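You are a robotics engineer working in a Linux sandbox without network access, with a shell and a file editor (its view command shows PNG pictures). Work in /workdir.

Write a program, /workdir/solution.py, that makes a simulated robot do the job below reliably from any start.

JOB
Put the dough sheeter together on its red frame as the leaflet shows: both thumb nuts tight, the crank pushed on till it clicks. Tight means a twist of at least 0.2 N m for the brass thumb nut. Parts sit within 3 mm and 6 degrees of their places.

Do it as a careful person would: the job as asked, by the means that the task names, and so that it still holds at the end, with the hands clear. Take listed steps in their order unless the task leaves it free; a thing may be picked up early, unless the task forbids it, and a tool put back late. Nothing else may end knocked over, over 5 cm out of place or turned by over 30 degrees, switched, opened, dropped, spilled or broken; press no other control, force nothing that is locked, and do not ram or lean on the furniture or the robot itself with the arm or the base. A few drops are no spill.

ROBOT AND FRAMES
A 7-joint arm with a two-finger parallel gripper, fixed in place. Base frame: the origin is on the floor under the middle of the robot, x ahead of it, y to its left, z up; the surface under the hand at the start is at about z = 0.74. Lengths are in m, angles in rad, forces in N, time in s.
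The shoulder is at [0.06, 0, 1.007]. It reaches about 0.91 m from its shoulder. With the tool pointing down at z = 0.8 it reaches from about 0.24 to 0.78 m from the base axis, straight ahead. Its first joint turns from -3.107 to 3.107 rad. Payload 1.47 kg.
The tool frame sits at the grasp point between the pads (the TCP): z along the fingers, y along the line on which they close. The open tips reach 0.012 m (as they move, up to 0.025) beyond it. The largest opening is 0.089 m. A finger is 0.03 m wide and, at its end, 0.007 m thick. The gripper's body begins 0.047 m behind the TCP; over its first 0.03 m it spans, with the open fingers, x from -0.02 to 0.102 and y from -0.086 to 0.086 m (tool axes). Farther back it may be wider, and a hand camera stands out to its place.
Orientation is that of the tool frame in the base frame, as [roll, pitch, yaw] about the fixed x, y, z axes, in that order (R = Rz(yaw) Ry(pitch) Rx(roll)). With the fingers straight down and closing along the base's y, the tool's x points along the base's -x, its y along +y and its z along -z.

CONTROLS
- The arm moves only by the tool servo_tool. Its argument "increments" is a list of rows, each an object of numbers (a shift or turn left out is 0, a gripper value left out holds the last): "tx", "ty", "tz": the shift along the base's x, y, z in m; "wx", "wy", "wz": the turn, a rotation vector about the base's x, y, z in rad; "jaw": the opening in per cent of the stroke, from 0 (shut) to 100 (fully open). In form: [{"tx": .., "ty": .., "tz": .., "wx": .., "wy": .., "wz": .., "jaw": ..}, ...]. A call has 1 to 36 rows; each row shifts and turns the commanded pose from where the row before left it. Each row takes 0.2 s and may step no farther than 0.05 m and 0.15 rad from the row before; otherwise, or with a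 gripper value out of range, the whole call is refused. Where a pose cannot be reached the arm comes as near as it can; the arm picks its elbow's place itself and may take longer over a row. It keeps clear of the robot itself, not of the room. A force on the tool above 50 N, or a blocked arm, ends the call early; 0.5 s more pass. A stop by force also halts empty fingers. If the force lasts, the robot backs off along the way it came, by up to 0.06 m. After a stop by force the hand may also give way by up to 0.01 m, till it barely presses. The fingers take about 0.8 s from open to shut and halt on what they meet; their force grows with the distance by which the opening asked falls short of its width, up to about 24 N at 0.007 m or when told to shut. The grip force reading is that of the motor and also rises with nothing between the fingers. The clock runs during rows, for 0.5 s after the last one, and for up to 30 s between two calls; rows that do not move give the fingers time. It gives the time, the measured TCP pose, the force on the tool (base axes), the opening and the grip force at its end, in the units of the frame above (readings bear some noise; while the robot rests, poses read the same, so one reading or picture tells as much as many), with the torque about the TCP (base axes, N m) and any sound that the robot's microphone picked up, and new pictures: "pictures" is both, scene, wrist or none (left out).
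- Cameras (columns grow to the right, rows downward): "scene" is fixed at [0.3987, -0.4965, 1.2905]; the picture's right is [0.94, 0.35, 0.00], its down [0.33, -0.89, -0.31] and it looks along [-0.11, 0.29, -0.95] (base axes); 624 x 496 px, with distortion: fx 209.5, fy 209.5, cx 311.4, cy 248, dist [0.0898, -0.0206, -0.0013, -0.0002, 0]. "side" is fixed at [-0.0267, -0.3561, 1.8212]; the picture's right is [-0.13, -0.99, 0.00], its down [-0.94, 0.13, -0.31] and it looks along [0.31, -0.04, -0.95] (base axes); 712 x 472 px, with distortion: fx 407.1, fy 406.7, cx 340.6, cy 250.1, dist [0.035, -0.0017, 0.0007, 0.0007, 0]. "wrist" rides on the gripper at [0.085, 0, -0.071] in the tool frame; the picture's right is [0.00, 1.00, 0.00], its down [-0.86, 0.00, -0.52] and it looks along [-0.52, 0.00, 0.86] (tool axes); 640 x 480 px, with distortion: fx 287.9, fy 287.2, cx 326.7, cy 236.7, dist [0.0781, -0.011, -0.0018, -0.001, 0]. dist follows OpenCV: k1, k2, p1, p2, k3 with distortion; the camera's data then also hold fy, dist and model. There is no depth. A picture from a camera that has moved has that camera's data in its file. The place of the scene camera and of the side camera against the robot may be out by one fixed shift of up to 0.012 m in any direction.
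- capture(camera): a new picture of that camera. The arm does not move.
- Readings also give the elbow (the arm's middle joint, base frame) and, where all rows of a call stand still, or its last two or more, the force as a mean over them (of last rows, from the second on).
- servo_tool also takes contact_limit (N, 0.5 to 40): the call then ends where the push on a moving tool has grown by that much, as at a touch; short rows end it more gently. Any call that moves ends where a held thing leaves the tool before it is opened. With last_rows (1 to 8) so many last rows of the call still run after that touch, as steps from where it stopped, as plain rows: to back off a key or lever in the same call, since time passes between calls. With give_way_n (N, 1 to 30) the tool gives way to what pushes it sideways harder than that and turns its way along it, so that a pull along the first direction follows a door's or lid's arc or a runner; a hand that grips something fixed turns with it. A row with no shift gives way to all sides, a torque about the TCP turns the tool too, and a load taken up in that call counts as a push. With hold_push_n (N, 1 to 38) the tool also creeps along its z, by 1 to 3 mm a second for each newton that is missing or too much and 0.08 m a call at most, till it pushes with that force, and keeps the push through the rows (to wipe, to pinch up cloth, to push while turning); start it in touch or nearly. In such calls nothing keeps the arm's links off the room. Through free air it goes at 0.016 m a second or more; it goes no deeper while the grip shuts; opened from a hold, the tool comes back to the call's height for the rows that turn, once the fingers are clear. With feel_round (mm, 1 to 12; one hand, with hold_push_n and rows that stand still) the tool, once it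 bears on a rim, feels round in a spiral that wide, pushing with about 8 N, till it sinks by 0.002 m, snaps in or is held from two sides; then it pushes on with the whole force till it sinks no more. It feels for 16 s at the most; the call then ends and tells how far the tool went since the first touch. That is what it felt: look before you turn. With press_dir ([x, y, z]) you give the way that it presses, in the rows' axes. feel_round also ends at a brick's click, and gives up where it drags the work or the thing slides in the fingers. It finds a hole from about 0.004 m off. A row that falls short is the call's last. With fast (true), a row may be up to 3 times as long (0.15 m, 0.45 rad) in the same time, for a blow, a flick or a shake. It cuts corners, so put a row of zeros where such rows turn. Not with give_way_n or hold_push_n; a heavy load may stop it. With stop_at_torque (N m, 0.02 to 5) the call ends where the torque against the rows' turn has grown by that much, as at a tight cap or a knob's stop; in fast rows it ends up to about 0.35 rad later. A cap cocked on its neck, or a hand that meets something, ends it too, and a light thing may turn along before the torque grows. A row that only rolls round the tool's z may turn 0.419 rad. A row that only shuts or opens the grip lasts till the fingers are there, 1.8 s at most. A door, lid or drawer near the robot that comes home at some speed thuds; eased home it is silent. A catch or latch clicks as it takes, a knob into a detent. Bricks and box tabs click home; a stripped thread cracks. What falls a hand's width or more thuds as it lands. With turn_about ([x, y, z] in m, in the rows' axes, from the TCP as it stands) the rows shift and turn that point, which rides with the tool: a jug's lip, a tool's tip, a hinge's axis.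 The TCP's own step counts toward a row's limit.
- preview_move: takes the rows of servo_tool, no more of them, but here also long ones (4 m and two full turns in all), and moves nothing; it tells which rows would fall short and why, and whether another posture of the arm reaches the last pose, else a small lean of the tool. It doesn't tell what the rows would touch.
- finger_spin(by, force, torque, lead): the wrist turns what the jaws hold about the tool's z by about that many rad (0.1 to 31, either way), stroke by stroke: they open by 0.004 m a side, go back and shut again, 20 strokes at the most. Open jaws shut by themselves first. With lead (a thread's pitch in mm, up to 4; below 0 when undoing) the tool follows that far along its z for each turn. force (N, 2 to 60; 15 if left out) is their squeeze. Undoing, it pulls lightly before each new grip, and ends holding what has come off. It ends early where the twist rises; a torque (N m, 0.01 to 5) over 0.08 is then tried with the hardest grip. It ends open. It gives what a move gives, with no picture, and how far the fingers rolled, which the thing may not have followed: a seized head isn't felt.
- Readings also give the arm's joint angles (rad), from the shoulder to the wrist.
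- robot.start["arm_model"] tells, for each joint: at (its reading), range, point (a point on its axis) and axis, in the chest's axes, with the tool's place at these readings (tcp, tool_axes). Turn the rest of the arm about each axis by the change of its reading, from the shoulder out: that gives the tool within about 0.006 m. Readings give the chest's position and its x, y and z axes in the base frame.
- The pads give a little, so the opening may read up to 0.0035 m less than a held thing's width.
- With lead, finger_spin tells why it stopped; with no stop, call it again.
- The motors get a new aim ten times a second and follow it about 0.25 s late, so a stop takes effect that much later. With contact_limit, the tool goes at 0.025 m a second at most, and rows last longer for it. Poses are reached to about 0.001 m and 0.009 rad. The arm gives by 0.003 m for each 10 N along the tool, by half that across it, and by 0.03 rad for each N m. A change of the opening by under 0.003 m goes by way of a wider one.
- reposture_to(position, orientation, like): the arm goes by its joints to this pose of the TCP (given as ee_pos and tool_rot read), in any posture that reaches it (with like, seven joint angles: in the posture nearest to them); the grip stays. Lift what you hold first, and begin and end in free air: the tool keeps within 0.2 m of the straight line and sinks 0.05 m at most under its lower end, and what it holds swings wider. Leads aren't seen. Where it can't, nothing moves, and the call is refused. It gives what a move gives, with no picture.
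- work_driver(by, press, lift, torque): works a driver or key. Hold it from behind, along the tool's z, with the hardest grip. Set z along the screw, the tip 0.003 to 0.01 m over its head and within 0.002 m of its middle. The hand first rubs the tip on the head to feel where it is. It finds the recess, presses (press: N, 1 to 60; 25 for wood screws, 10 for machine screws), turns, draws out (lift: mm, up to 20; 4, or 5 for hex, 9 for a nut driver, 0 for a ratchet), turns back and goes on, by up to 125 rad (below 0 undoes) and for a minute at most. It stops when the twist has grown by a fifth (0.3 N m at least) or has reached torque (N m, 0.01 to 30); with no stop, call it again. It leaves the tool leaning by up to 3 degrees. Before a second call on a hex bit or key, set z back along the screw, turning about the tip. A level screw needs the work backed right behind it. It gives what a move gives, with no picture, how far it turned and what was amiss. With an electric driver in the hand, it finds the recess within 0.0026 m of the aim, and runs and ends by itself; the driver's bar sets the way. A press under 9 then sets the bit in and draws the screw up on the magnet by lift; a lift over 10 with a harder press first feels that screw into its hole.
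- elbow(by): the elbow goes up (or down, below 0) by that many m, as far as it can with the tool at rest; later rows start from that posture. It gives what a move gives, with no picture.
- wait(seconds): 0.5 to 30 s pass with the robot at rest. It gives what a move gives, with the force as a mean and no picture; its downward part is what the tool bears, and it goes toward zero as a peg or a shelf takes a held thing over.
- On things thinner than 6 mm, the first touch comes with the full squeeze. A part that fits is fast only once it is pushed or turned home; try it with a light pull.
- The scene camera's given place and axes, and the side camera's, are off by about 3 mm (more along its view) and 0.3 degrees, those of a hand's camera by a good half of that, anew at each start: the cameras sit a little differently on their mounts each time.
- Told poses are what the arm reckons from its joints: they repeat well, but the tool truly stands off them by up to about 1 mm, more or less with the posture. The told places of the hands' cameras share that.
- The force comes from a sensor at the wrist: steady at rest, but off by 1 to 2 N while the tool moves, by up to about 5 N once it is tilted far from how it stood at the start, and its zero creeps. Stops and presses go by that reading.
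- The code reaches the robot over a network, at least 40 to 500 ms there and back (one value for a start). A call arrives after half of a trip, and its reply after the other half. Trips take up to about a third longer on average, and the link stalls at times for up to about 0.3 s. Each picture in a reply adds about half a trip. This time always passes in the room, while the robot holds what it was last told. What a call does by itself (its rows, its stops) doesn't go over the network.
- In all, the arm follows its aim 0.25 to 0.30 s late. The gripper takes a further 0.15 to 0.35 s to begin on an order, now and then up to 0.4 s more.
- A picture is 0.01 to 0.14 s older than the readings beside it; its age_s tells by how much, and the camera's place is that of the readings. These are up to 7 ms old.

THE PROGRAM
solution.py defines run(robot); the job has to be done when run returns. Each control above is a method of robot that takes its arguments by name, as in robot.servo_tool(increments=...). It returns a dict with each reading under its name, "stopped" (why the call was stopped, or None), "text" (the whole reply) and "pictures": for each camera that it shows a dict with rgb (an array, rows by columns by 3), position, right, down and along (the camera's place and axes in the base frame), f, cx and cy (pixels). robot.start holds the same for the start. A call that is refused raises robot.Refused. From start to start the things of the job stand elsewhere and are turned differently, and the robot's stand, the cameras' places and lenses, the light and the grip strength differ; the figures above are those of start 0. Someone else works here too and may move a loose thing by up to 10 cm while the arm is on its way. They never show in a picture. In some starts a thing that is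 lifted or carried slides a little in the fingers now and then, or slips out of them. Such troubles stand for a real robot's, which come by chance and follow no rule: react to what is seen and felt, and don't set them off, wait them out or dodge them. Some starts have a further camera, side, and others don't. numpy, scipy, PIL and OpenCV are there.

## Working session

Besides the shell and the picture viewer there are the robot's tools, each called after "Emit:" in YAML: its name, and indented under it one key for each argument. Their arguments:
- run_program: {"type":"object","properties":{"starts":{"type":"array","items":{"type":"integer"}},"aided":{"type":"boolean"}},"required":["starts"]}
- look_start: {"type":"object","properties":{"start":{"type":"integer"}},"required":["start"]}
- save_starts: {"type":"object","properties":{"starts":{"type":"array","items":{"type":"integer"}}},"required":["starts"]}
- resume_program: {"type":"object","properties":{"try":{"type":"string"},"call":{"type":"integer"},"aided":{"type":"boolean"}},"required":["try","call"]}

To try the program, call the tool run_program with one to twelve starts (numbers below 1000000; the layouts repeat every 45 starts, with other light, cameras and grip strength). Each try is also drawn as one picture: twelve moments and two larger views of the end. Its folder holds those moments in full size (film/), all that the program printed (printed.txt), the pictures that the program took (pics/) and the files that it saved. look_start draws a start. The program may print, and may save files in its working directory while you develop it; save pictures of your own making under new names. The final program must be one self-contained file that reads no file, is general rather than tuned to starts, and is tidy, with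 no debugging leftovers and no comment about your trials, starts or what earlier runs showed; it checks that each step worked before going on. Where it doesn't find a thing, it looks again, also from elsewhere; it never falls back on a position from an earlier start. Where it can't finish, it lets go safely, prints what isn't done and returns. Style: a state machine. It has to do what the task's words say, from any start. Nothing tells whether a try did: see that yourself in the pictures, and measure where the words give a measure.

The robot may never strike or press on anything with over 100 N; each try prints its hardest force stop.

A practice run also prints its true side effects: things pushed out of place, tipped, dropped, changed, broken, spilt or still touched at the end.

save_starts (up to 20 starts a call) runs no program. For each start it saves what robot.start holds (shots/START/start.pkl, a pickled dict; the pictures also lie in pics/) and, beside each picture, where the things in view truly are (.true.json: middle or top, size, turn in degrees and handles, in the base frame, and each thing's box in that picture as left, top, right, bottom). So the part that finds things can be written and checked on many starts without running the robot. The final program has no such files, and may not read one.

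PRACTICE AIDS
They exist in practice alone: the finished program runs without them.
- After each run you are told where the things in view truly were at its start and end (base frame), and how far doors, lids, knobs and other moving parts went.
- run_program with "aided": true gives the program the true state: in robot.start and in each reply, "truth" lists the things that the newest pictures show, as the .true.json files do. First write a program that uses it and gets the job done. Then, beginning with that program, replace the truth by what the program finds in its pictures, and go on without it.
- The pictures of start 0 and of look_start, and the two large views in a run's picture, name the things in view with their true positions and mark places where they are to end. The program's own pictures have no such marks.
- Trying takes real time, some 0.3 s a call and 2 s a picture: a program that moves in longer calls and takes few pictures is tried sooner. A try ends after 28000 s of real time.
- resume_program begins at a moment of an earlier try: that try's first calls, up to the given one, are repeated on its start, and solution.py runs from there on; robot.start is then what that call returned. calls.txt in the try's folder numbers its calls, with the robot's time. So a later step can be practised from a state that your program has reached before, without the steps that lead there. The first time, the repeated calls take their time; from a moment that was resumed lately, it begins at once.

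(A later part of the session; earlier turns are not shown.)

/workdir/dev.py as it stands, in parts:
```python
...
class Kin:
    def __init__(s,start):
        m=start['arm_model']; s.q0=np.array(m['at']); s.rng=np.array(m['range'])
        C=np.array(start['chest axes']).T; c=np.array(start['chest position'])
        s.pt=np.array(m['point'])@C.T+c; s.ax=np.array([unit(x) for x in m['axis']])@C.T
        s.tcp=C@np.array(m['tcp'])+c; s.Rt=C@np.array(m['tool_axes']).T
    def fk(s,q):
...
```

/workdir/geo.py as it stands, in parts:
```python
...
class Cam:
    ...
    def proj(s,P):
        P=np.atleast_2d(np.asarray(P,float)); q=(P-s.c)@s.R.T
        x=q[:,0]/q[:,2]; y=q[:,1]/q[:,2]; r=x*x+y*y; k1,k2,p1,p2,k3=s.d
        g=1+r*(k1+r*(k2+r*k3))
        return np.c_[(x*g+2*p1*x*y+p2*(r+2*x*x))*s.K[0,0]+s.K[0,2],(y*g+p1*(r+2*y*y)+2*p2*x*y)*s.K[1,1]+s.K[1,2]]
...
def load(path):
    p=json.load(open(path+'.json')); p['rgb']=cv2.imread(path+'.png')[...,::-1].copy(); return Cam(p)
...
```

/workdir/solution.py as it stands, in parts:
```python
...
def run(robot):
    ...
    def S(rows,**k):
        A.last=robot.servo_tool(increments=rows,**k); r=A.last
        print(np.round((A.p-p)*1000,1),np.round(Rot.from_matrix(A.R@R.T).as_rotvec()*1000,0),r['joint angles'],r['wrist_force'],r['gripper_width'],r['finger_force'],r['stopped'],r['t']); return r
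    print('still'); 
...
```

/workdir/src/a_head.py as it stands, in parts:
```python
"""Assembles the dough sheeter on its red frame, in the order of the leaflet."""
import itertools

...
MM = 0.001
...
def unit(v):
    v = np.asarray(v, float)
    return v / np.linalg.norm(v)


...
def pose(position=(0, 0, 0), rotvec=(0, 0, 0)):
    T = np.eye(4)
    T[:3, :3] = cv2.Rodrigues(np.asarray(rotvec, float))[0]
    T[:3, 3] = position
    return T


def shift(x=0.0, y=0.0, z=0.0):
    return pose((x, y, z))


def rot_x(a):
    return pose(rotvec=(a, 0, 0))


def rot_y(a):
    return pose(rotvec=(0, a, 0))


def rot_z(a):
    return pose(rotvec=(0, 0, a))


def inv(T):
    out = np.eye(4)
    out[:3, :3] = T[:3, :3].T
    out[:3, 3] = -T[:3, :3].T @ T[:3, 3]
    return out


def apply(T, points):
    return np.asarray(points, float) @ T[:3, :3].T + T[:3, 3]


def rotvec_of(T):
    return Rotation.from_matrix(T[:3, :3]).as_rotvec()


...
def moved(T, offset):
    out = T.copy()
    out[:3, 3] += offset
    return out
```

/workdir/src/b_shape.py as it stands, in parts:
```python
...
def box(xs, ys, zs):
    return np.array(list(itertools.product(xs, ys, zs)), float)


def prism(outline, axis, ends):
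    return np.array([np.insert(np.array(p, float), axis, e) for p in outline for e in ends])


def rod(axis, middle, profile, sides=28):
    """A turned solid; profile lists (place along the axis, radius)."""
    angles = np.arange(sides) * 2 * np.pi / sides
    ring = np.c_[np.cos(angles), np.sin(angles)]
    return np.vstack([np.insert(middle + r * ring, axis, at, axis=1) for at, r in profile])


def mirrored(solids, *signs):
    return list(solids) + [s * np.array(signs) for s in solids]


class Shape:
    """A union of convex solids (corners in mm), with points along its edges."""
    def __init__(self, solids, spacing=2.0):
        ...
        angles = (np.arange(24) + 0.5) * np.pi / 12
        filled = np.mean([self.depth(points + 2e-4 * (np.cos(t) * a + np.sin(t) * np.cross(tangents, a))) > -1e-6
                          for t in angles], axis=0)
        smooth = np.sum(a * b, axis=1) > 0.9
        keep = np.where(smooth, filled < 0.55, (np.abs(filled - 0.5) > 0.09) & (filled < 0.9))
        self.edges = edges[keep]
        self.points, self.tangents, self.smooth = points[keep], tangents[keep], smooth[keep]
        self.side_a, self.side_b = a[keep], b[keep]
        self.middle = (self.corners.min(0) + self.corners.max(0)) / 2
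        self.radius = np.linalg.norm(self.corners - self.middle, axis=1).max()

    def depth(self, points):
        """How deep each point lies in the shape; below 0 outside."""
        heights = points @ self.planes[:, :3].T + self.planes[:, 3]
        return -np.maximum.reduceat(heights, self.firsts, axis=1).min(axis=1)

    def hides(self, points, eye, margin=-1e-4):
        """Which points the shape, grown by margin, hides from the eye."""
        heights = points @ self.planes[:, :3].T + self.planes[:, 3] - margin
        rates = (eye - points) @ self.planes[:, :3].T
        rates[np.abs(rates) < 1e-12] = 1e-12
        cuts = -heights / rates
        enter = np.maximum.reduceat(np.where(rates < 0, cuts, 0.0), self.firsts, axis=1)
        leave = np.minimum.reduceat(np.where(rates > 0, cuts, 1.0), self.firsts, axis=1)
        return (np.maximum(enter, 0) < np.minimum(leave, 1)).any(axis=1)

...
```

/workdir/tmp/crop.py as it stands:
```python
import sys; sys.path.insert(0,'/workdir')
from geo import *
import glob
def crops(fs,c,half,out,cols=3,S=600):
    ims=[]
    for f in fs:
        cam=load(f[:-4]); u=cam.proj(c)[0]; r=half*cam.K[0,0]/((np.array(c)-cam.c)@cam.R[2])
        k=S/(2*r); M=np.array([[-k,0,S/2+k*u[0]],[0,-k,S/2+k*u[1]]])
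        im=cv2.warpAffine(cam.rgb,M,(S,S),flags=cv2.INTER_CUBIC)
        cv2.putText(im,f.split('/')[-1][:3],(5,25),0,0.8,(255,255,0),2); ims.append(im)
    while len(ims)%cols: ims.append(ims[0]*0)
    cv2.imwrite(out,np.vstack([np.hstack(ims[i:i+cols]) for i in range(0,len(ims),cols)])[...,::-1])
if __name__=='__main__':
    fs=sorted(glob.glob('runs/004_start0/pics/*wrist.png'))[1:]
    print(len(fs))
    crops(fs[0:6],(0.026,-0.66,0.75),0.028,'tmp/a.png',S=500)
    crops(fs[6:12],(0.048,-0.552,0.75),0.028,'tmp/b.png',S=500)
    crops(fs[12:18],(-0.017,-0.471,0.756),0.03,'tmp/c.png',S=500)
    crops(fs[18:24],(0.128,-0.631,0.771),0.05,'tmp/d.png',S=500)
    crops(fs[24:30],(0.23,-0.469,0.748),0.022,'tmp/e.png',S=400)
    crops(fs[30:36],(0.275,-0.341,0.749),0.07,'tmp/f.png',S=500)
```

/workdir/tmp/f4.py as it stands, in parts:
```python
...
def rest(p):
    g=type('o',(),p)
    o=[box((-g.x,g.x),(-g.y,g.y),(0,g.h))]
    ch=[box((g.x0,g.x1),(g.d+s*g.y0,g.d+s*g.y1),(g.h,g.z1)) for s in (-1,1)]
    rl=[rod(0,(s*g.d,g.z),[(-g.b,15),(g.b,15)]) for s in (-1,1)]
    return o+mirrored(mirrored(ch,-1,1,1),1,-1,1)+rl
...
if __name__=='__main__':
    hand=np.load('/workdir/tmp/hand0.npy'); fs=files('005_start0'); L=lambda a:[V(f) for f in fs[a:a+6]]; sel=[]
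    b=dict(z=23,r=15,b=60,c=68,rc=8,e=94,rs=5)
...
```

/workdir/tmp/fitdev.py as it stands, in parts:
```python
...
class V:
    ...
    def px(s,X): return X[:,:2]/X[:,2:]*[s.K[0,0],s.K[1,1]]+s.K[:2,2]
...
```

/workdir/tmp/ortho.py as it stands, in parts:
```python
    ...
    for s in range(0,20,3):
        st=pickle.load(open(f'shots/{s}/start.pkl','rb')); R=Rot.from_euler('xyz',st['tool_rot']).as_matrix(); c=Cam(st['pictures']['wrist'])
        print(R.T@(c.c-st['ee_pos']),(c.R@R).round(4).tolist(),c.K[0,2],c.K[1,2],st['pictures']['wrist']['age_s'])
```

```bash
cd /workdir; cut -c1-170 runs/006_start0/printed.txt | head -66
```

```text
go [0.5  0.13 1.  ] err [ 0.0007 -0.0004  0.0003] 0.0056 None [-1.283, -0.461, 1.361, 1.983, 0.466, 1.295, 3.061] 2.3
rep [0.5  0.13 0.9 ] err [-0.0001 -0.0001  0.0004] None [0.012, 0.045, 0.276, 2.192, -0.014, 0.906, -0.201] 6.7
still
[-0.1  0.   0.3] [ 2. -1. -5.] [0.012, 0.045, 0.276, 2.192, -0.014, 0.906, -0.199] [0.4, -0.7, 0.3] 0.0889 0.0 None 7.5
[-0.1  0.   0.3] [ 2. -1. -5.] [0.012, 0.045, 0.276, 2.192, -0.014, 0.906, -0.199] [0.1, -0.8, 0.3] 0.0889 0.0 None 8.3
x steps
[-0.1  0.   0.4] [ 2. -1. -5.] [0.012, 0.045, 0.276, 2.192, -0.014, 0.906, -0.199] [0.2, -0.7, 0.5] 0.0889 0.0 None 9.1
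[0.8 0.3 0.2] [ 1.  1. -5.] [0.014, 0.049, 0.276, 2.189, -0.014, 0.906, -0.197] [0.2, -0.3, 0.5] 0.0889 0.0 None 9.9
[0.8 0.3 0.2] [ 2. -1. -5.] [0.014, 0.049, 0.276, 2.189, -0.014, 0.906, -0.197] [0.1, -0.4, 0.0] 0.0889 0.0 None 10.7
[0.8 0.3 0.2] [ 2. -1. -5.] [0.014, 0.049, 0.276, 2.189, -0.014, 0.906, -0.197] [0.4, -0.3, 0.2] 0.0889 0.1 None 11.5
[ 2.1 -0.3  0.1] [ 1.  1. -5.] [0.012, 0.052, 0.276, 2.185, -0.016, 0.908, -0.199] [0.0, -0.2, 0.3] 0.0889 0.1 None 12.3
[ 2.1 -0.3  0.1] [ 2. -1. -5.] [0.012, 0.052, 0.276, 2.185, -0.016, 0.906, -0.199] [0.2, -0.2, 0.4] 0.0889 0.0 None 13.1
[ 2.1 -0.2  0.2] [ 2. -1. -5.] [0.012, 0.052, 0.276, 2.185, -0.016, 0.906, -0.199] [0.1, -0.3, 0.2] 0.0889 0.1 None 13.9
[ 2.1 -0.3  0.1] [ 2. -1. -5.] [0.012, 0.052, 0.276, 2.185, -0.016, 0.906, -0.199] [0.4, 0.0, 0.1] 0.0889 0.2 None 14.7
[ 2.1 -0.2  0.1] [ 2. -1. -5.] [0.012, 0.052, 0.276, 2.185, -0.016, 0.906, -0.199] [0.2, 0.1, 0.1] 0.0889 0.0 None 15.5
[ 2.1 -0.2  0.1] [ 2. -1. -5.] [0.012, 0.052, 0.276, 2.185, -0.016, 0.906, -0.199] [0.2, -0.4, 0.3] 0.0889 0.0 None 16.3
[ 2.1 -0.2  0.1] [ 2. -1. -5.] [0.012, 0.052, 0.276, 2.185, -0.016, 0.906, -0.199] [0.2, -0.3, 0.1] 0.0889 0.0 None 17.2
[1.2 0.3 0.2] [ 2. -1. -3.] [0.012, 0.049, 0.276, 2.187, -0.016, 0.906, -0.199] [-0.1, -0.2, 0.4] 0.0889 0.1 None 18.0
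[ 1.4 -0.1  0.2] [ 2. -1. -5.] [0.012, 0.051, 0.276, 2.187, -0.016, 0.906, -0.199] [0.3, -0.4, 0.3] 0.0889 0.0 None 18.8
[ 0.5 -0.5  0.2] [ 2. -1. -5.] [0.012, 0.047, 0.276, 2.19, -0.014, 0.906, -0.201] [0.2, -0.5, -0.2] 0.0889 0.0 None 19.6
y steps
[0.1 0.4 0.3] [ 1.  1. -5.] [0.014, 0.047, 0.276, 2.19, -0.014, 0.906, -0.197] [0.5, 0.0, 0.1] 0.0889 0.0 None 20.4
[0.1 0.3 0.3] [ 2. -1. -5.] [0.014, 0.047, 0.276, 2.19, -0.014, 0.906, -0.197] [0.6, -0.3, -0.2] 0.0889 0.1 None 21.1
[0.1 0.3 0.3] [ 2. -1. -5.] [0.014, 0.047, 0.276, 2.19, -0.014, 0.906, -0.197] [0.2, -0.3, 0.0] 0.0889 0.0 None 21.9
[1.  1.6 0.1] [ 1.  1. -5.] [0.016, 0.051, 0.278, 2.187, -0.016, 0.906, -0.194] [0.0, -0.5, 0.3] 0.0889 0.0 None 22.7
[1.  1.5 0.2] [ 2. -1. -5.] [0.016, 0.051, 0.278, 2.187, -0.016, 0.906, -0.195] [0.2, -0.2, 0.2] 0.0889 0.1 None 23.5
[1.  1.5 0.2] [ 2. -1. -5.] [0.016, 0.051, 0.278, 2.187, -0.016, 0.906, -0.195] [0.0, -0.1, 0.3] 0.0889 0.0 None 24.3
z steps
[ 0.8  1.9 -5.3] [ 1.  1. -5.] [0.016, 0.059, 0.278, 2.194, -0.019, 0.892, -0.192] [0.4, -0.4, 0.1] 0.0889 0.1 None 25.1
[  0.3   1.7 -10.1] [ 1.  1. -5.] [0.016, 0.065, 0.278, 2.203, -0.021, 0.876, -0.19] [0.4, -0.2, -0.1] 0.0889 0.1 None 25.9
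[  1.    1.6 -15.4] [ 1.  1. -5.] [0.017, 0.075, 0.276, 2.206, -0.024, 0.864, -0.187] [0.1, -0.6, -0.1] 0.0889 0.1 None 26.7
[  0.3   1.5 -20.2] [ 1.  1. -5.] [0.017, 0.082, 0.276, 2.215, -0.028, 0.848, -0.185] [0.4, -0.4, 0.8] 0.0889 0.0 None 27.6
[  0.5   1.5 -25.1] [ 1.  1. -5.] [0.017, 0.091, 0.276, 2.22, -0.031, 0.834, -0.183] [0.1, 0.1, 0.0] 0.0889 0.1 None 28.4
[  0.9   1.6 -30.4] [ 1.  1. -5.] [0.019, 0.101, 0.274, 2.224, -0.035, 0.82, -0.18] [0.1, -0.4, 0.4] 0.0889 0.1 None 29.2
[  0.6   1.4 -35. ] [ 2. -1. -5.] [0.019, 0.108, 0.274, 2.231, -0.038, 0.806, -0.178] [0.1, -0.2, 0.1] 0.0889 0.1 None 29.9
[  0.3   1.3 -40.2] [ 1.  1. -5.] [0.019, 0.119, 0.272, 2.236, -0.042, 0.792, -0.176] [0.3, 0.1, 0.3] 0.0889 0.0 None 30.8
closed loop
[ 0.2  0.2 -0.1] [ 2. -1.  4.] [0.016, 0.047, 0.274, 2.192, -0.014, 0.904, -0.208] [0.0, 0.0, -0.2] 0.0889 0.0 None 31.5
[0.6 0.2 0.1] [1. 1. 4.] [0.016, 0.049, 0.274, 2.189, -0.014, 0.906, -0.208] [0.5, -0.5, -0.2] 0.0889 0.0 None 32.3
[-0.6  0.1  0. ] [-6. -3. -5.] [0.017, 0.044, 0.276, 2.194, -0.024, 0.904, -0.188] [0.1, 0.1, 0.5] 0.0889 0.2 None 33.1
[-0.6  0.   0. ] [1. 1. 5.] [0.016, 0.045, 0.274, 2.194, -0.012, 0.906, -0.208] [0.1, 0.1, -0.2] 0.0889 0.1 None 34.0
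[0.8 0.2 0. ] [ 1.  1. -4.] [0.016, 0.049, 0.274, 2.189, -0.014, 0.906, -0.199] [0.2, -0.3, 0.1] 0.0889 0.0 None 34.8
[-0.4  0.   0.3] [ 2. -1. -4.] [0.016, 0.045, 0.274, 2.194, -0.012, 0.904, -0.199] [-0.4, 0.3, 0.5] 0.0889 0.1 None 35.5
jaw 27.59502911567688
[-0.4  0.   0.2] [ 1.  1. -4.] [0.016, 0.045, 0.274, 2.194, -0.012, 0.904, -0.199] [-0.3, -0.3, 0.4] 0.0889 0.1 None 36.4
[   0.2    0.4 -119.1] [ 1.  2. -4.] [0.042, 0.293, 0.241, 2.283, -0.124, 0.579, -0.12] [0.7, -0.2, 0.6] 0.0889 0.0 None 37.6
[   0.2   -0.6 -147.9] [ 1.  0. -4.] [0.058, 0.367, 0.218, 2.286, -0.161, 0.503, -0.094] [0.1, 0.1, 1.1] 0.0889 0.1 stopped in row 7: the force on the tool changed by as 
t: 39.7

[   0.    -0.2 -147.8] [ 1.  1. -4.] [0.056, 0.367, 0.218, 2.286, -0.159, 0.503, -0.096] [0.1, 0.0, 0.5] 0.0889 0.1 None 40.9
go [0.5  0.13 0.9 ] err [-0.0004  0.      0.0001] 0.0052 None [0.016, 0.045, 0.274, 2.192, -0.014, 0.906, -0.208] 42.4
[-0.3  0.  -0.1] [-4.  0.  4.] [0.017, 0.047, 0.274, 2.192, -0.019, 0.906, -0.201] [-0.3, 0.1, -0.1] 0.0619 0.1 None 43.6
[ 1.000e-01 -1.000e-01 -1.198e+02] [-3.  3.  3.] [0.044, 0.295, 0.241, 2.283, -0.133, 0.579, -0.119] [0.6, 0.2, 0.3] 0.0619 0.1 None 44.9
[   0.     0.9 -139.7] [-6. -1.  4.] [0.058, 0.346, 0.225, 2.285, -0.162, 0.525, -0.096] [-0.5, 0.6, 1.8] 0.0619 0.1 stopped in row 6: the force on the tool changed by as

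[ 1.000e-01  7.000e-01 -1.397e+02] [-4.  0.  4.] [0.056, 0.346, 0.225, 2.285, -0.161, 0.525, -0.098] [0.0, 0.7, 1.8] 0.0619 0.0 None 47.8
go [0.5  0.13 0.9 ] err [-0.0008 -0.0005 -0.0005] 0.0054 None [0.017, 0.044, 0.272, 2.196, -0.019, 0.902, -0.202] 49.3
[-0.5 -0.5 -0.2] [-3. -2.  4.] [0.017, 0.045, 0.272, 2.194, -0.019, 0.904, -0.202] [0.4, 0.1, 0.4] 0.0448 0.0 None 50.5
[ 1.000e-01 -8.000e-01 -1.202e+02] [-4.  0.  3.] [0.044, 0.293, 0.239, 2.285, -0.133, 0.574, -0.12] [0.7, 0.0, 0.5] 0.0448 0.0 None 51.8
[ 1.000e-01 -3.000e-01 -1.368e+02] [-5. -3.  4.] [0.054, 0.337, 0.225, 2.288, -0.155, 0.529, -0.103] [0.0, 0.4, 1.1] 0.0448 0.0 stopped in row 5: the force on the tool ch

[   0.2   -0.4 -136.7] [-3. -2.  4.] [0.052, 0.337, 0.225, 2.288, -0.154, 0.531, -0.105] [0.1, 0.4, 1.2] 0.0448 0.1 None 54.6
go [0.5  0.13 0.9 ] err [-0.0009  0.     -0.0002] 0.0054 None [0.016, 0.045, 0.272, 2.194, -0.01, 0.906, -0.201] 56.0
[-0.5 -0.1  0. ] [ 3.  2. -4.] [0.016, 0.047, 0.272, 2.192, -0.01, 0.906, -0.201] [0.1, -0.2, 0.2] 0.027 0.1 None 57.2
[  -0.2    0.4 -120.1] [ 2.  3. -4.] [0.042, 0.295, 0.241, 2.283, -0.12, 0.578, -0.12] [0.5, 0.0, 0.8] 0.027 0.1 None 58.5
[  -0.3   -0.3 -143.1] [ 2.  3. -4.] [0.054, 0.353, 0.222, 2.286, -0.148, 0.517, -0.101] [-0.5, -0.5, 1.0] 0.027 0.0 stopped in row 7: the force on the tool changed by as
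```

```bash
cd /workdir; ls runs/006_start0/pics | grep png | tr '\n' ' '; python3 - <<'E'
import cv2,glob,numpy as np
fs=sorted(glob.glob('runs/006_start0/pics/*wrist.png'))[1:]
ims=[(255*(cv2.imread(f)/255.)**0.55).astype(np.uint8)[200:] for f in fs]
sc=[cv2.resize((255*(cv2.imread(f)/255.)**0.6).astype(np.uint8)[20:160,250:570],None,fx=2,fy=2,interpolation=cv2.INTER_CUBIC) for f in sorted(glob.glob('runs/006_start0/pics/*scene.png'))[1:2]]
ims=ims+sc
cv2.imwrite('tmp/a.png',np.vstack([np.hstack(ims[i:i+3]) for i in (0,3,6)]))
E
```

```text
000_scene.png 000_side.png 000_wrist.png 045_wrist.png 051_wrist.png 055_scene.png 055_wrist.png 057_wrist.png 063_wrist.png 067_scene.png 067_wrist.png 069_wrist.png 075_wrist.png 
```

View /workdir/tmp/a.png

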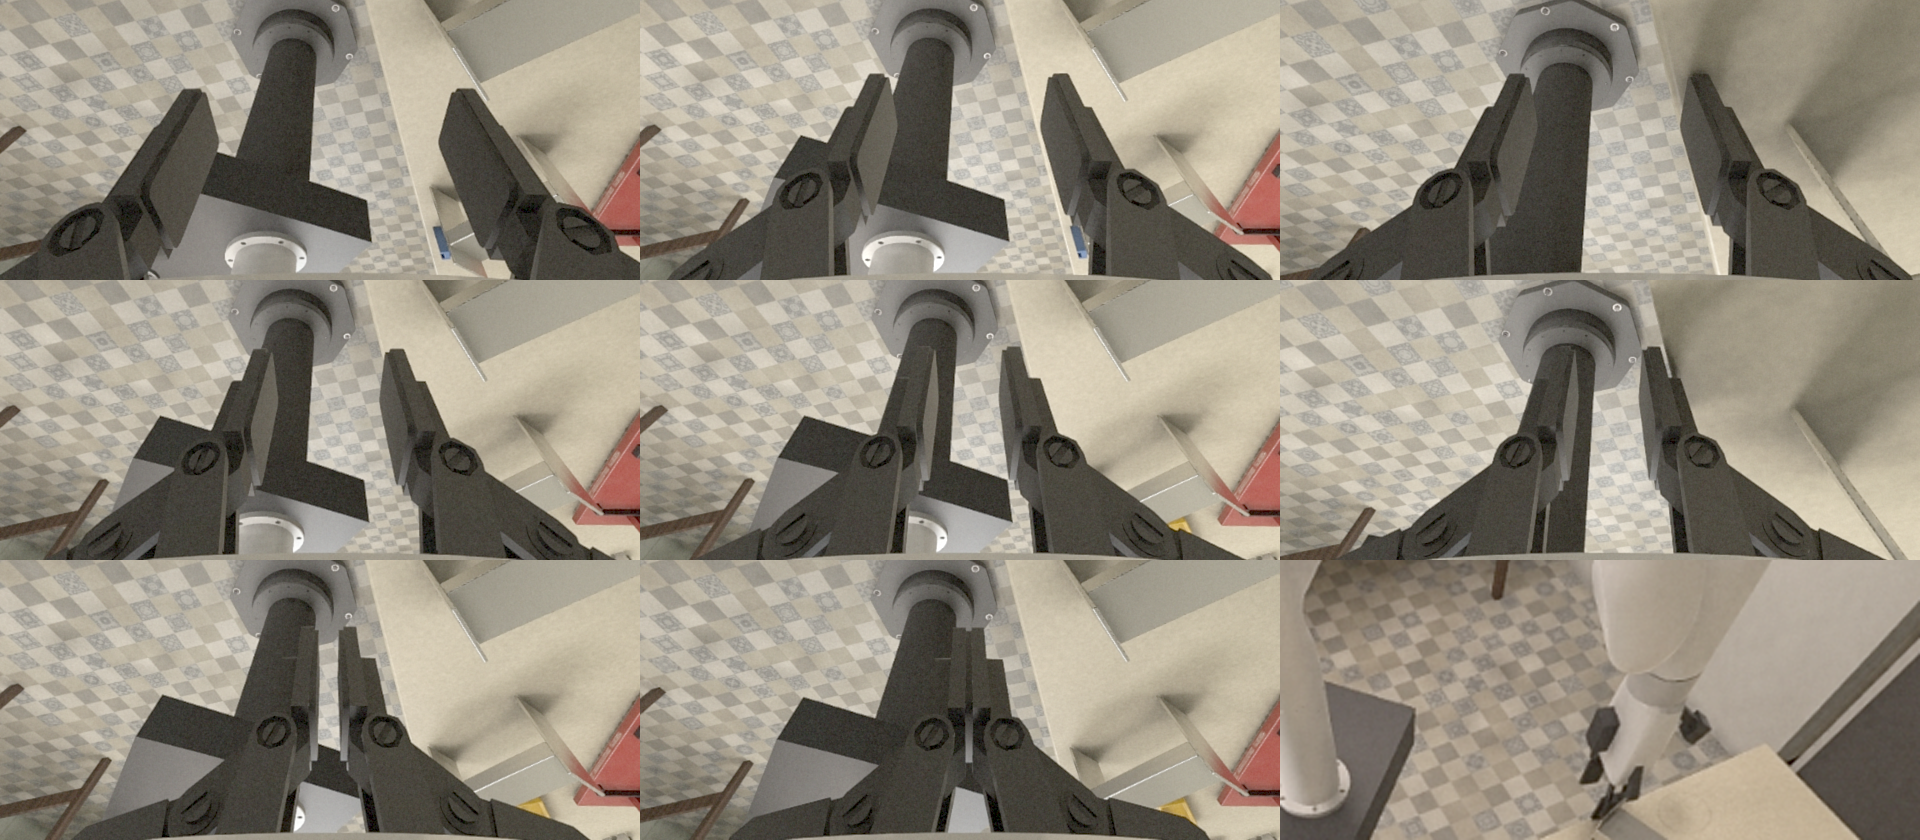

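```bash
cd /workdir; cat > tmp/g.py <<'E'
from fitdev import *
hand=np.load('/workdir/tmp/hand0.npy')
import pickle
st=pickle.load(open('/workdir/shots/0/start.pkl','rb')); v0=V('/workdir/shots/0/pics/000_wrist.png')
Tt=np.eye(4); Tt[:3,:3]=Rotation.from_euler('xyz',st['tool_rot']).as_matrix(); Tt[:3,3]=st['ee_pos']
C=inv(Tt)@v0.T@hand; print(C.round(4))
ims=[]
for f in ['075','063','051','045']:
    v=V(f'/workdir/runs/006_start0/pics/{f}_wrist.png')
    Y,Z=np.meshgrid(np.arange(-0.02,0.08,0.0002),np.arange(0.035,-0.065,-0.0002))
    P=np.stack([0*Y+0.0155,Y,Z],-1).reshape(-1,3); uv=v.px(apply(inv(C),P)).astype(np.float32).reshape(*Y.shape,2)
    im=cv2.remap(v.rgb,uv[...,0],uv[...,1],cv2.INTER_CUBIC); im=(255*(im/255.)**0.5).astype(np.uint8)
    o=im.copy()
    for g in range(-70,90,10):
        u=int((g+20)*5); w=int((35-g)*5); cv2.line(o,(u,0),(u,600),(0,255,255),1); cv2.line(o,(0,w),(600,w),(0,255,255),1)
    im=cv2.addWeighted(im,0.75,o,0.25,0)
    for g in range(-70,90,10):
        u=int((g+20)*5); w=int((35-g)*5);cv2.putText(im,str(g),(u-8,12),0,0.4,(255,0,0),1); cv2.putText(im,str(g),(0,w+4),0,0.4,(255,0,0),1)
    ims.append(im)
cv2.imwrite('/workdir/tmp/a.png',np.hstack(ims)[...,::-1])
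E
python3 tmp/g.py
```

```text
[[-1.600e-03 -8.571e-01 -5.151e-01  8.440e-02]
 [ 1.000e+00 -1.100e-03 -1.100e-03  3.000e-04]
 [ 4.000e-04 -5.151e-01  8.571e-01 -7.010e-02]
 [ 0.000e+00  0.000e+00  0.000e+00  1.000e+00]]
```

View /workdir/tmp/a.png

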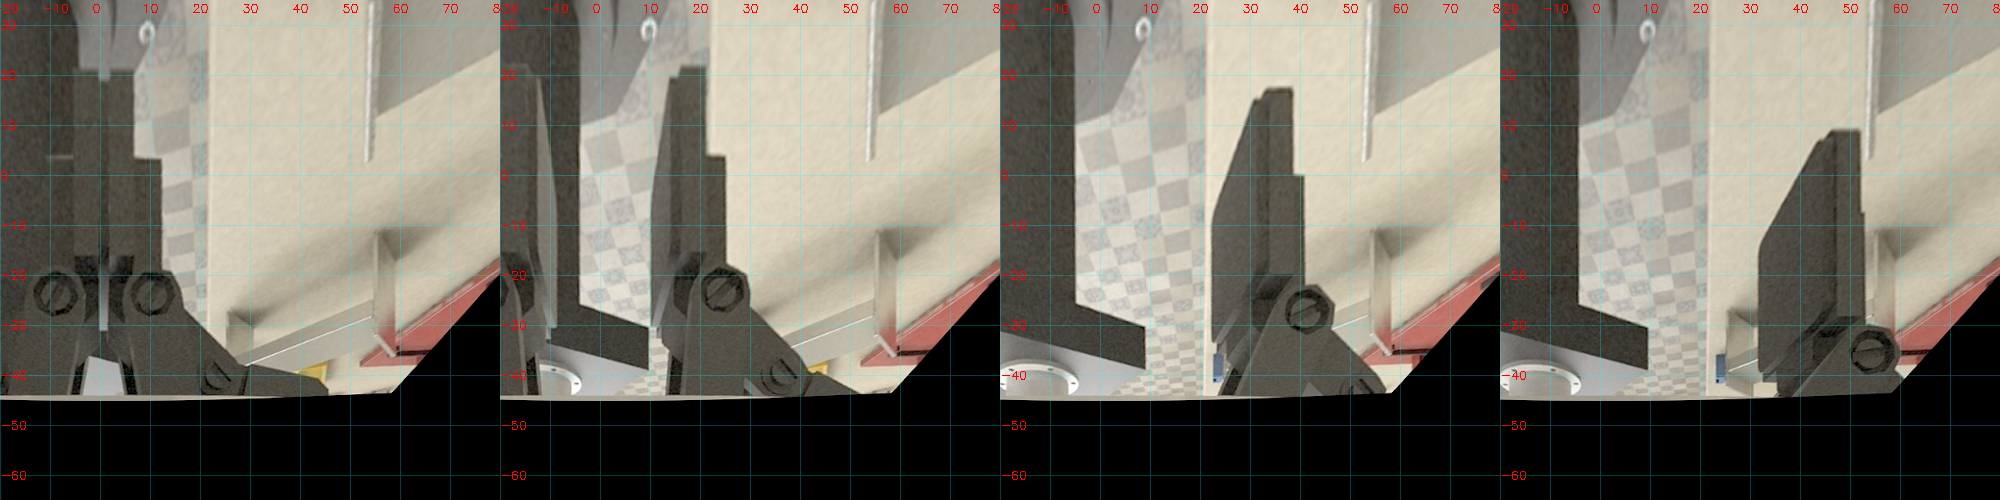

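```bash
cd /workdir; cat > tmp/g2.py <<'E'
from crop import *
ims=[]
for s in (1,0,11,6,5,7):
    st=pickle.load(open(f'shots/{s}/start.pkl','rb')); c=Cam(st['pictures']['scene']); R=Rot.from_euler('xyz',st['tool_rot']).as_matrix(); p=np.array(st['ee_pos'])
    m=p+[0,0,0.11]; u=c.proj(m)[0]; r=0.21*c.K[0,0]/((m-c.c)@c.R[2]); S=560; k=S/2/r
    M=np.array([[k,0,S/2-k*u[0]],[0,k,S/2-k*u[1]]]); im=cv2.warpAffine(c.rgb,M,(S,S),flags=cv2.INTER_CUBIC)
    for x in (-0.15,-0.1,-0.05,0,0.05,0.1):
        for z in (0,-0.05,-0.1,-0.15,-0.2,-0.25):
            q=M@np.r_[c.proj(p+R@[x,0,z])[0],1]; cv2.circle(im,tuple(q.astype(int).tolist()),2,(255,0,0) if x>0 else (0,255,0) if x==0 else (0,200,255),-1)
    ims.append(im)
cv2.imwrite('tmp/a.png',np.vstack([np.hstack(ims[:3]),np.hstack(ims[3:])])[...,::-1])
E
python3 tmp/g2.py
```

```text
(no output)
```

View /workdir/tmp/a.png

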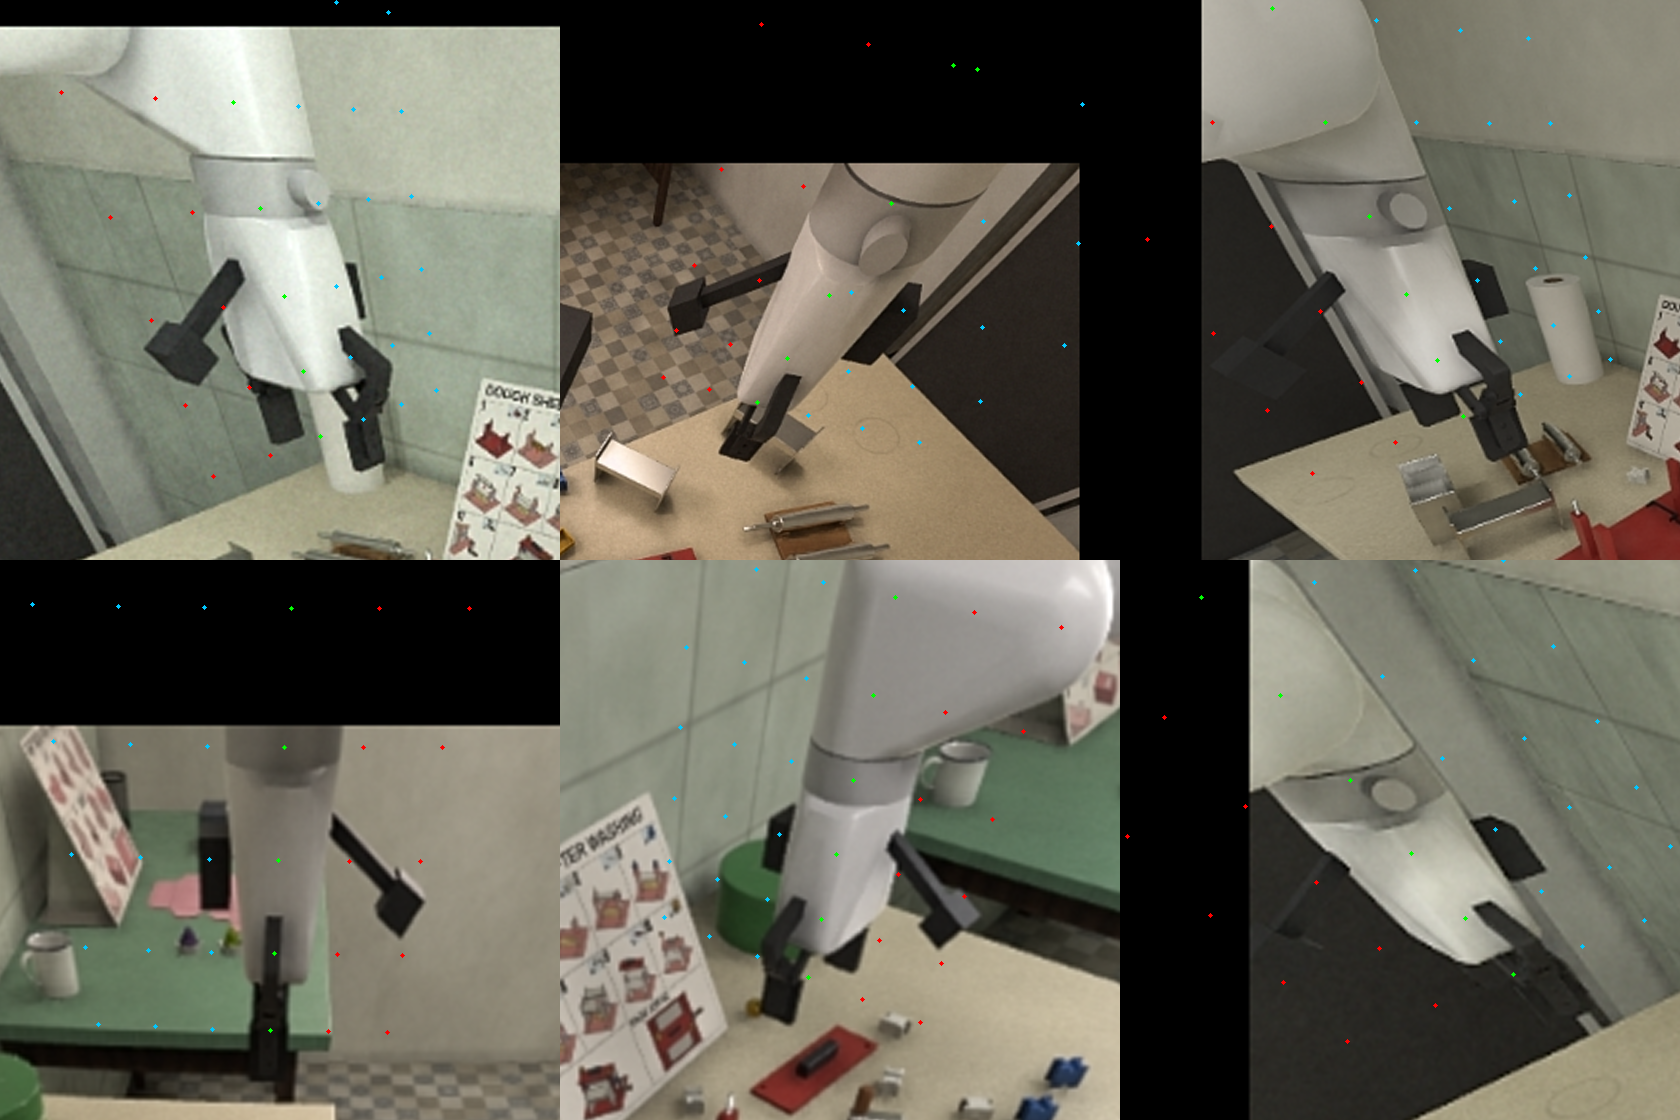

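```bash
cd /workdir; df -h . | tail -1; cat >> src/b_shape.py <<'E'

    @functools.cached_property
    def probes(self):
        """A thinned set of surface points, for clearance tests."""
        points = np.vstack([self.corners, self.points])
        return points[np.unique(np.round(points / 0.004), axis=0, return_index=True)[1]]


def gap(shape_a, pose_a, shape_b, pose_b, limit=0.02):
    """About the least distance between two placed shapes, up to limit."""
    between = inv(pose_b) @ pose_a
    if np.linalg.norm(apply(between, shape_a.middle) - shape_b.middle) > shape_a.radius + shape_b.radius + limit:
        return limit
    least = limit
    for mover, other, T in ((shape_a, shape_b, between), (shape_b, shape_a, inv(between))):
        points = apply(T, mover.probes)
        near = np.all((points > other.low - limit) & (points < other.high + limit), axis=1)
        if near.any():
            least = min(least, -other.depth(points[near]).max())
    return least


def lowest(shape, T):
    return apply(T, shape.corners)[:, 2].min()
E
python3 - <<'E'
s=open('/workdir/src/b_shape.py').read()
s=s.replace("""        self.middle = (self.corners.min(0) + self.corners.max(0)) / 2
""","""        self.low, self.high = self.corners.min(0), self.corners.max(0)
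        self.middle = (self.low + self.high) / 2
""")
s=s.replace('''        heights = points @ self.planes[:, :3].T + self.planes[:, 3]
        return -np.maximum.reduceat(heights, self.firsts, axis=1).min(axis=1)
''','''        heights = self.planes[:, :3] @ points.T + self.planes[:, 3:]
        return -np.maximum.reduceat(heights, self.firsts).min(axis=0)
''')
s=s.replace('''        heights = points @ self.planes[:, :3].T + self.planes[:, 3] - margin
        rates = (eye - points) @ self.planes[:, :3].T
''','''        heights = self.planes[:, :3] @ points.T + self.planes[:, 3:] - margin
        rates = self.planes[:, :3] @ (eye - points).T
''').replace("0.0), self.firsts, axis=1)","0.0), self.firsts)").replace("1.0), self.firsts, axis=1)","1.0), self.firsts)").replace("np.minimum(leave, 1)).any(axis=1)","np.minimum(leave, 1)).any(axis=0)")
open('/workdir/src/b_shape.py','w').write(s)
s=open('/workdir/src/a_head.py').read()
s=s.replace("import itertools","import functools\nimport itertools")
open('/workdir/src/a_head.py','w').write(s)
E
cat > src/c_models.py <<'E'


def frame_solids():
    post = prism([(12.6, 43.8), (33.9, 43.8), (33.9, 116), (15.1, 116), (12.6, 111)], 0, (74.1, 85.9))
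    fence = (11.8, 18.4)
    quarter = [post, box((65.8, 68.5), (19.3, 81), fence), box((52.3, 65.8), (19.3, 21.9), fence),
               box((52.3, 65.8), (78.3, 81), fence)]
    half = mirrored(quarter, 1, -1, 1) + [
        box((74.1, 85.9), (-33.9, 33.9), (11.8, 43.8)), box((56.7, 59.4), (-13.7, 13.7), fence),
        rod(2, (80, -23), [(116, 3), (138.7, 3), (139.6, 2.2)], 16)]
    return mirrored(half, -1, -1, 1) + [box((-109.6, 109.6), (-87.7, 87.7), (0, 11.8))]


def block_solids(height, notch_below):
    """An H-shaped block that rides on the posts, with a half-round notch on top."""
    angles = np.linspace(0, np.pi / 2, 5)
    ys, deep = 5.5 * np.sin(angles), 5.5 * np.cos(angles)
    top, foot = height - 0.1 - deep, 0.1 + deep * notch_below
    zs = (0.1, height - 0.1)
    half = [prism([(ys[i], foot[i]), (ys[i + 1], foot[i + 1]), (ys[i + 1], top[i + 1]), (ys[i], top[i])],
                  0, (-10.55, 10.55)) for i in range(4)]
    half += [box((-10.55, 10.55), (5.5, 12), zs)] + mirrored([box((6.67, 10.55), (12, 16.9), zs)], -1, 1, 1)
    return mirrored(half, 1, -1, 1)


def tray_solids():
    walls = [box((-55, 55), (14.9, 17), (0, 17.9)), box((52.9, 55), (-14.9, 14.9), (0, 17.9))]
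    return mirrored(walls, -1, -1, 1) + [box((-52.9, 52.9), (-14.9, 14.9), (0, 2))]


def roller_solids(drive):
    solids = [rod(0, (0, 0), [(-a, r), (b, r)], 24) for a, b, r in
              ((59.5, 59.5, 15), (67.4, 67.4, 8), (93.6, 99.6 if drive else 93.6, 5))]
    return solids + [rod(0, (0, 0), [(99.6, 3.7), (115.4, 3.7)], 24)] * drive


def rest_solids():
    chocks = [box((44, 54), ys, (8, 15)) for ys in ((16, 22), (50, 56))]
    return [box((-59.5, 59.5), (-65.5, 65.5), (0, 8))] + mirrored(mirrored(chocks, -1, 1, 1), 1, -1, 1)


def table_solids():
    return mirrored([box((62.3, 64.4), (-26.8, 26.8), (0, 82.3))], -1, 1, 1) + [
        box((-62.3, 62.3), (-26.5, 26.5), (50.6, 65.4))]


def bridge_solids():
    hole = rod(2, (80, -23), [(7.8, 3.6), (8.05, 3.6)], 12)
    return [box((-93.8, 93.8), (-31.9, 31.9), (0, 7.8)), box((-34, 34), (-7.9, 7.9), (7.8, 29.8))] + mirrored(
        [hole], -1, -1, 1)


def nut_solids():
    return [rod(2, (0, 0), [(5.9, 12.85), (15.9, 12.85)], 32), rod(2, (0, 0), [(0, 8), (5.9, 8)], 20),
            rod(2, (0, 0), [(15.9, 3.45), (16.15, 3.45)], 16)]


def crank_solids():
    """The hub's socket opens downward at the origin."""
    return [rod(2, (0, 0), [(0, 10.8), (16.3, 10.8)]), rod(2, (40.2, 0), [(0, 10), (16.3, 10)]),
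            box((-9.6, 50.3), (-9.3, 9.3), (16.3, 25.4)),
            rod(2, (40.2, 0), [(25.4, 6.5), (30, 8.8), (57.5, 9.05), (61.9, 6.1)])]


def fingertip(opening):
    """How far the tips reach beyond the tool's origin at this opening."""
    return float(np.interp(opening, [0.02, 0.035, 0.045, 0.062, 0.075, 0.089],
                           [0.025, 0.0242, 0.023, 0.0199, 0.0166, 0.0122]))


@functools.cache
def hand_shape(opening_mm):
    """The fingers, the gripper's body, the camera and the wrist, in tool axes."""
    pad, tip = opening_mm / 2, fingertip(opening_mm * MM) / MM
    outline = [(-11, tip), (11, tip), (15, tip - 4), (15, tip - 43), (-15, tip - 43), (-15, tip - 4)]
    elbow = min(pad + 44, 86)
    finger = [prism(outline, 1, (pad, pad + 6.8)), box((-9, 9), (pad + 6.8, pad + 13), (tip - 43, tip - 19)),
              prism([(pad, tip - 42), (pad + 16, tip - 41), (elbow, tip - 66), (elbow, -80), (35, -95),
                     (10, -70)], 0, (-17, 17))]
    body = np.vstack([box((-20, 20), (-36, 36), (-45,)), box((-40, 40), (-52, 52), (-110, -150))])
    return Shape(mirrored(finger, 1, -1, 1) + [
        body, box((66, 102), (-25, 25), (-97, -55)), box((-56, -34), (-26, 26), (-128, -72)),
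        prism([(30, -130), (40, -130), (80, -88), (70, -84)], 1, (-6, 6)),
        rod(2, (0, 0), [(-290, 55), (-150, 50)], 8)], spacing=5)


def hand_at(opening):
    return hand_shape(int(round(opening / MM)))
E
cat > src/e_arm.py <<'E'


# ---------------------------------------------------------------- the arm

FULL_OPENING = 0.089
DOWN = rot_x(np.pi)


class Trouble(Exception):
    """A step did not go as planned."""


class Dropped(Trouble):
    """The part left the fingers."""


class Kinematics:
    """The arm's chain, for many postures at once."""

    def __init__(self, start):
        model = start["arm_model"]
        chest = pose(start["chest position"])
        chest[:3, :3] = np.array(start["chest axes"]).T
        self.zero = np.array(model["at"])
        self.points = apply(chest, model["point"])
        self.axes = np.array([chest[:3, :3] @ unit(a) for a in model["axis"]])
        self.tool = pose(model["tcp"])
        self.tool[:3, :3] = Rotation.from_matrix(np.array(model["tool_axes"]).T).as_matrix()
        self.tool = chest @ self.tool
        self.shoulder = self.points[0]
        self.limits = np.array(model["range"]) + [0.12, -0.12]
        self.limits[3, 0] = 0.72

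    def forward(self, q):
        """The tool's poses, and each joint's place and axis."""
        T = np.tile(np.eye(4), (len(q), 1, 1))
        link = T.copy()
        points, axes = [], []
        for j in range(7):
            points.append(T[:, :3, :3] @ self.points[j] + T[:, :3, 3])
            axes.append(T[:, :3, :3] @ self.axes[j])
            link[:, :3, :3] = Rotation.from_rotvec(np.outer(q[:, j] - self.zero[j], self.axes[j])).as_matrix()
            link[:, :3, 3] = self.points[j] - link[:, :3, :3] @ self.points[j]
            T = T @ link
        return T @ self.tool, np.stack(points, axis=1), np.stack(axes, axis=1)

    def natural(self, targets):
        """A first guess with the elbow up."""
        wrist = targets[:, :3, 3] - 0.25 * targets[:, :3, 2] - self.shoulder
        bearing = np.arctan2(wrist[:, 1], wrist[:, 0])
        side = np.c_[-np.sin(bearing), np.cos(bearing), 0 * bearing]
        q = np.tile([0, 0.3, 0, 1.7, 0, 1.1, 0], (len(targets), 1))
        q[:, 0] = bearing
        q[:, 6] = np.arctan2(-np.sum(targets[:, :3, 0] * side, axis=1), -np.sum(targets[:, :3, 1] * side, axis=1))
        return q

    def solve(self, targets, seeds=None):
        """Joint angles for each pose, and whether they reach it."""
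        targets = np.array(targets)
        q = self.natural(targets) if seeds is None else np.array(seeds, float)
        ease = np.array([1, 1, 0.15, 1, 1, 1, 1])
        for _ in range(30):
            T, points, axes = self.forward(q)
            turn = Rotation.from_matrix(targets[:, :3, :3] @ T[:, :3, :3].transpose(0, 2, 1)).as_rotvec()
            error = np.c_[targets[:, :3, 3] - T[:, :3, 3], 0.3 * turn]
            reached = np.linalg.norm(error, axis=1) < 5e-4
            if reached.all():
                break
            J = np.concatenate([np.cross(axes, T[:, None, :3, 3] - points), 0.3 * axes], axis=2) * ease[:, None]
            square = J.transpose(0, 2, 1) @ J + 1e-4 * np.eye(6)
            step = (J @ np.linalg.solve(square, error[..., None]))[..., 0] * ease
            step *= 0.4 / np.maximum(0.4, np.abs(step).max(axis=1, keepdims=True))
            q = np.clip(q + step, self.limits[:, 0], self.limits[:, 1])
        return q, reached


class Arm:
    """Moves the tool, and keeps the commanded pose and the last readings."""

    def __init__(self, robot):
        self.robot = robot
        self.chain = Kinematics(robot.start)
        self.reply = robot.start
        self.aim = self.tool
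        self.camera_error = np.eye(4)

    @property
    def tool(self):
        T = pose(self.reply["ee_pos"])
        T[:3, :3] = Rotation.from_euler("xyz", self.reply["tool_rot"]).as_matrix()
        return T

    @property
    def joints(self):
        return np.array(self.reply["joint angles"])

    @property
    def opening(self):
        return self.reply["gripper_width"]

    @property
    def force(self):
        return np.array(self.reply.get("mean force", self.reply["wrist_force"]))

    def send(self, rows, **options):
        """Runs rows; tells why they were stopped, or None."""
        self.reply = self.robot.servo_tool(increments=rows, **options)
        return self.reply["stopped"]

    def follow(self, poses, step=0.045, opening=None, still=0, picture=False, **options):
        """Goes through the poses in straight lines; tells why it was stopped, or None."""
        rows, passed, last = [], [self.aim], self.aim
        for target in poses:
            offset, turn = target[:3, 3] - last[:3, 3], rotvec_of(target @ inv(last))
            count = int(np.ceil(max(np.linalg.norm(offset) / step, np.linalg.norm(turn) / 0.145, 1e-6)))
            for _ in range(count):
                rows.append(dict(zip(("tx", "ty", "tz", "wx", "wy", "wz"), (np.r_[offset, turn] / count).tolist())))
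                last = moved(last, offset / count)
                last[:3, :3] = pose(rotvec=turn / count)[:3, :3] @ last[:3, :3]
                passed.append(last)
        rows += [{"tx": 0.0} for _ in range(still)]
        passed += [last] * still
        if opening is not None:
            rows[0]["jaw"] = float(np.clip(100 * opening / FULL_OPENING, 0, 100))
        for first in range(0, len(rows), 36):
            shoot = picture and first + 36 >= len(rows)
            stopped = self.send(rows[first:first + 36], pictures="wrist" if shoot else "none", **options)
            if stopped:
                self.aim = self.nearest(passed[first:first + 37])
                return stopped
        self.aim = last
        return None

    def nearest(self, passed):
        """Where on its way the commanded pose has come to rest."""
        tool = self.tool
        fine = []
        for a, b in zip(passed, passed[1:]):
            turn = rotvec_of(inv(a) @ b)
            fine += [moved(a @ pose(rotvec=turn * s), (b - a)[:3, 3] * s) for s in np.linspace(0, 1, 25)]
        misses = [np.linalg.norm((T - tool)[:3] * [0.05, 0.05, 0.05, 1]) for T in fine]
        return fine[int(np.argmin(misses))] if min(misses) < 0.003 else tool

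    def set_opening(self, opening, picture=False):
        row = {"jaw": float(np.clip(100 * opening / FULL_OPENING, 0, 100))}
        self.send([row], pictures="wrist" if picture else "none")

    def reposture(self, target, like):
        """Goes by the joints; false where the arm finds no way."""
        try:
            self.reply = self.robot.reposture_to(
                position=target[:3, 3].tolist(), like=np.asarray(like).tolist(),
                orientation=Rotation.from_matrix(target[:3, :3]).as_euler("xyz").tolist())
        except self.robot.Refused:
            return False
        self.aim = self.tool if self.reply["stopped"] else target
        return not self.reply["stopped"]

    def view(self):
        """The hand camera's picture of the present pose."""
        if "wrist" not in self.reply["pictures"]:
            self.follow([], still=1, picture=True)
        return View(self.reply["pictures"]["wrist"], self.camera_error, self.tool, self.opening)
E
cat > build.py <<'E'
import glob,sys
s=''.join(open(f).read() for f in sorted(glob.glob('/workdir/src/*.py')))
open('/workdir/prog.py','w').write(s)
for f in sys.argv[1:]: s+='\n'+open(f).read()
open('/workdir/solution.py','w').write(s)
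E
mkdir -p dv; cat > dv/survey.py <<'E'
import pickle
def run(robot):
    arm=Arm(robot); log=[]
    def P(az,r,z,tilt): return moved(rot_z(az)@shift(r,0,z)@rot_y(-tilt)@DOWN,[0.06,0,0])
    azs=np.radians([45,15,-15,-45,-78])
    T=P(azs[0],0.50,1.07,0.45); q,ok=arm.chain.solve([T]); print(q,ok,arm.reposture(T,q[0]),arm.reply['joint angles'])
    for az in azs:
        print(arm.follow([P(az,0.50,1.07,0.45)],still=2,picture=True),arm.reply['joint angles'])
        log.append(arm.reply)
    pickle.dump((robot.start,log),open('survey.pkl','wb'))
E
python3 build.py dv/survey.py; python3 -c "
from prog import *
import pickle,time
st=pickle.load(open('shots/0/start.pkl','rb')); K=Kinematics(st)
T=[moved(rot_z(az)@shift(r,0,0.76)@rot_y(-t)@DOWN@rot_z(y),[0.06,0,0]) for az,r,t,y in [(0.5,0.5,0,0),(0.5,0.5,0,1),(0,0.7,0,-2),(0,0.72,0,0),(0,0.8,0.45,1),(0,0.25,0,0),(0,0.3,0.8,0)]]
t=time.time(); q,ok=K.solve(T); print(q.round(2),ok,K.natural(np.array(T))[:,6],time.time()-t)
t=time.time(); h=hand_at(0.03); print(time.time()-t,len(h.probes),len(h.planes))
"
```

```text
/dev/vda        252G  1.6G   80G   2% /
[[ 0.5   0.44 -0.    2.12  0.    0.58 -0.  ]
 [ 0.5   0.44 -0.    2.13  0.    0.58  1.  ]
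 [-0.    1.09 -0.    0.96  0.    1.09 -2.  ]
 [-0.    1.25 -0.    0.72  0.    1.23 -0.  ]
 [-0.    1.2   0.    0.92  0.    0.57  1.  ]
 [-0.   -0.22 -0.    3.02 -0.    0.34 -0.  ]
 [-0.    0.74 -0.    3.04 -0.   -1.52 -0.  ]] [ True  True  True False  True  True False] [-4.21249323e-05  9.99957875e-01 -2.00003429e+00 -3.33333333e-05
  9.99968737e-01 -9.59999997e-05 -1.38578033e-04] 0.01657271385192871
0.057665109634399414 1139 82
```

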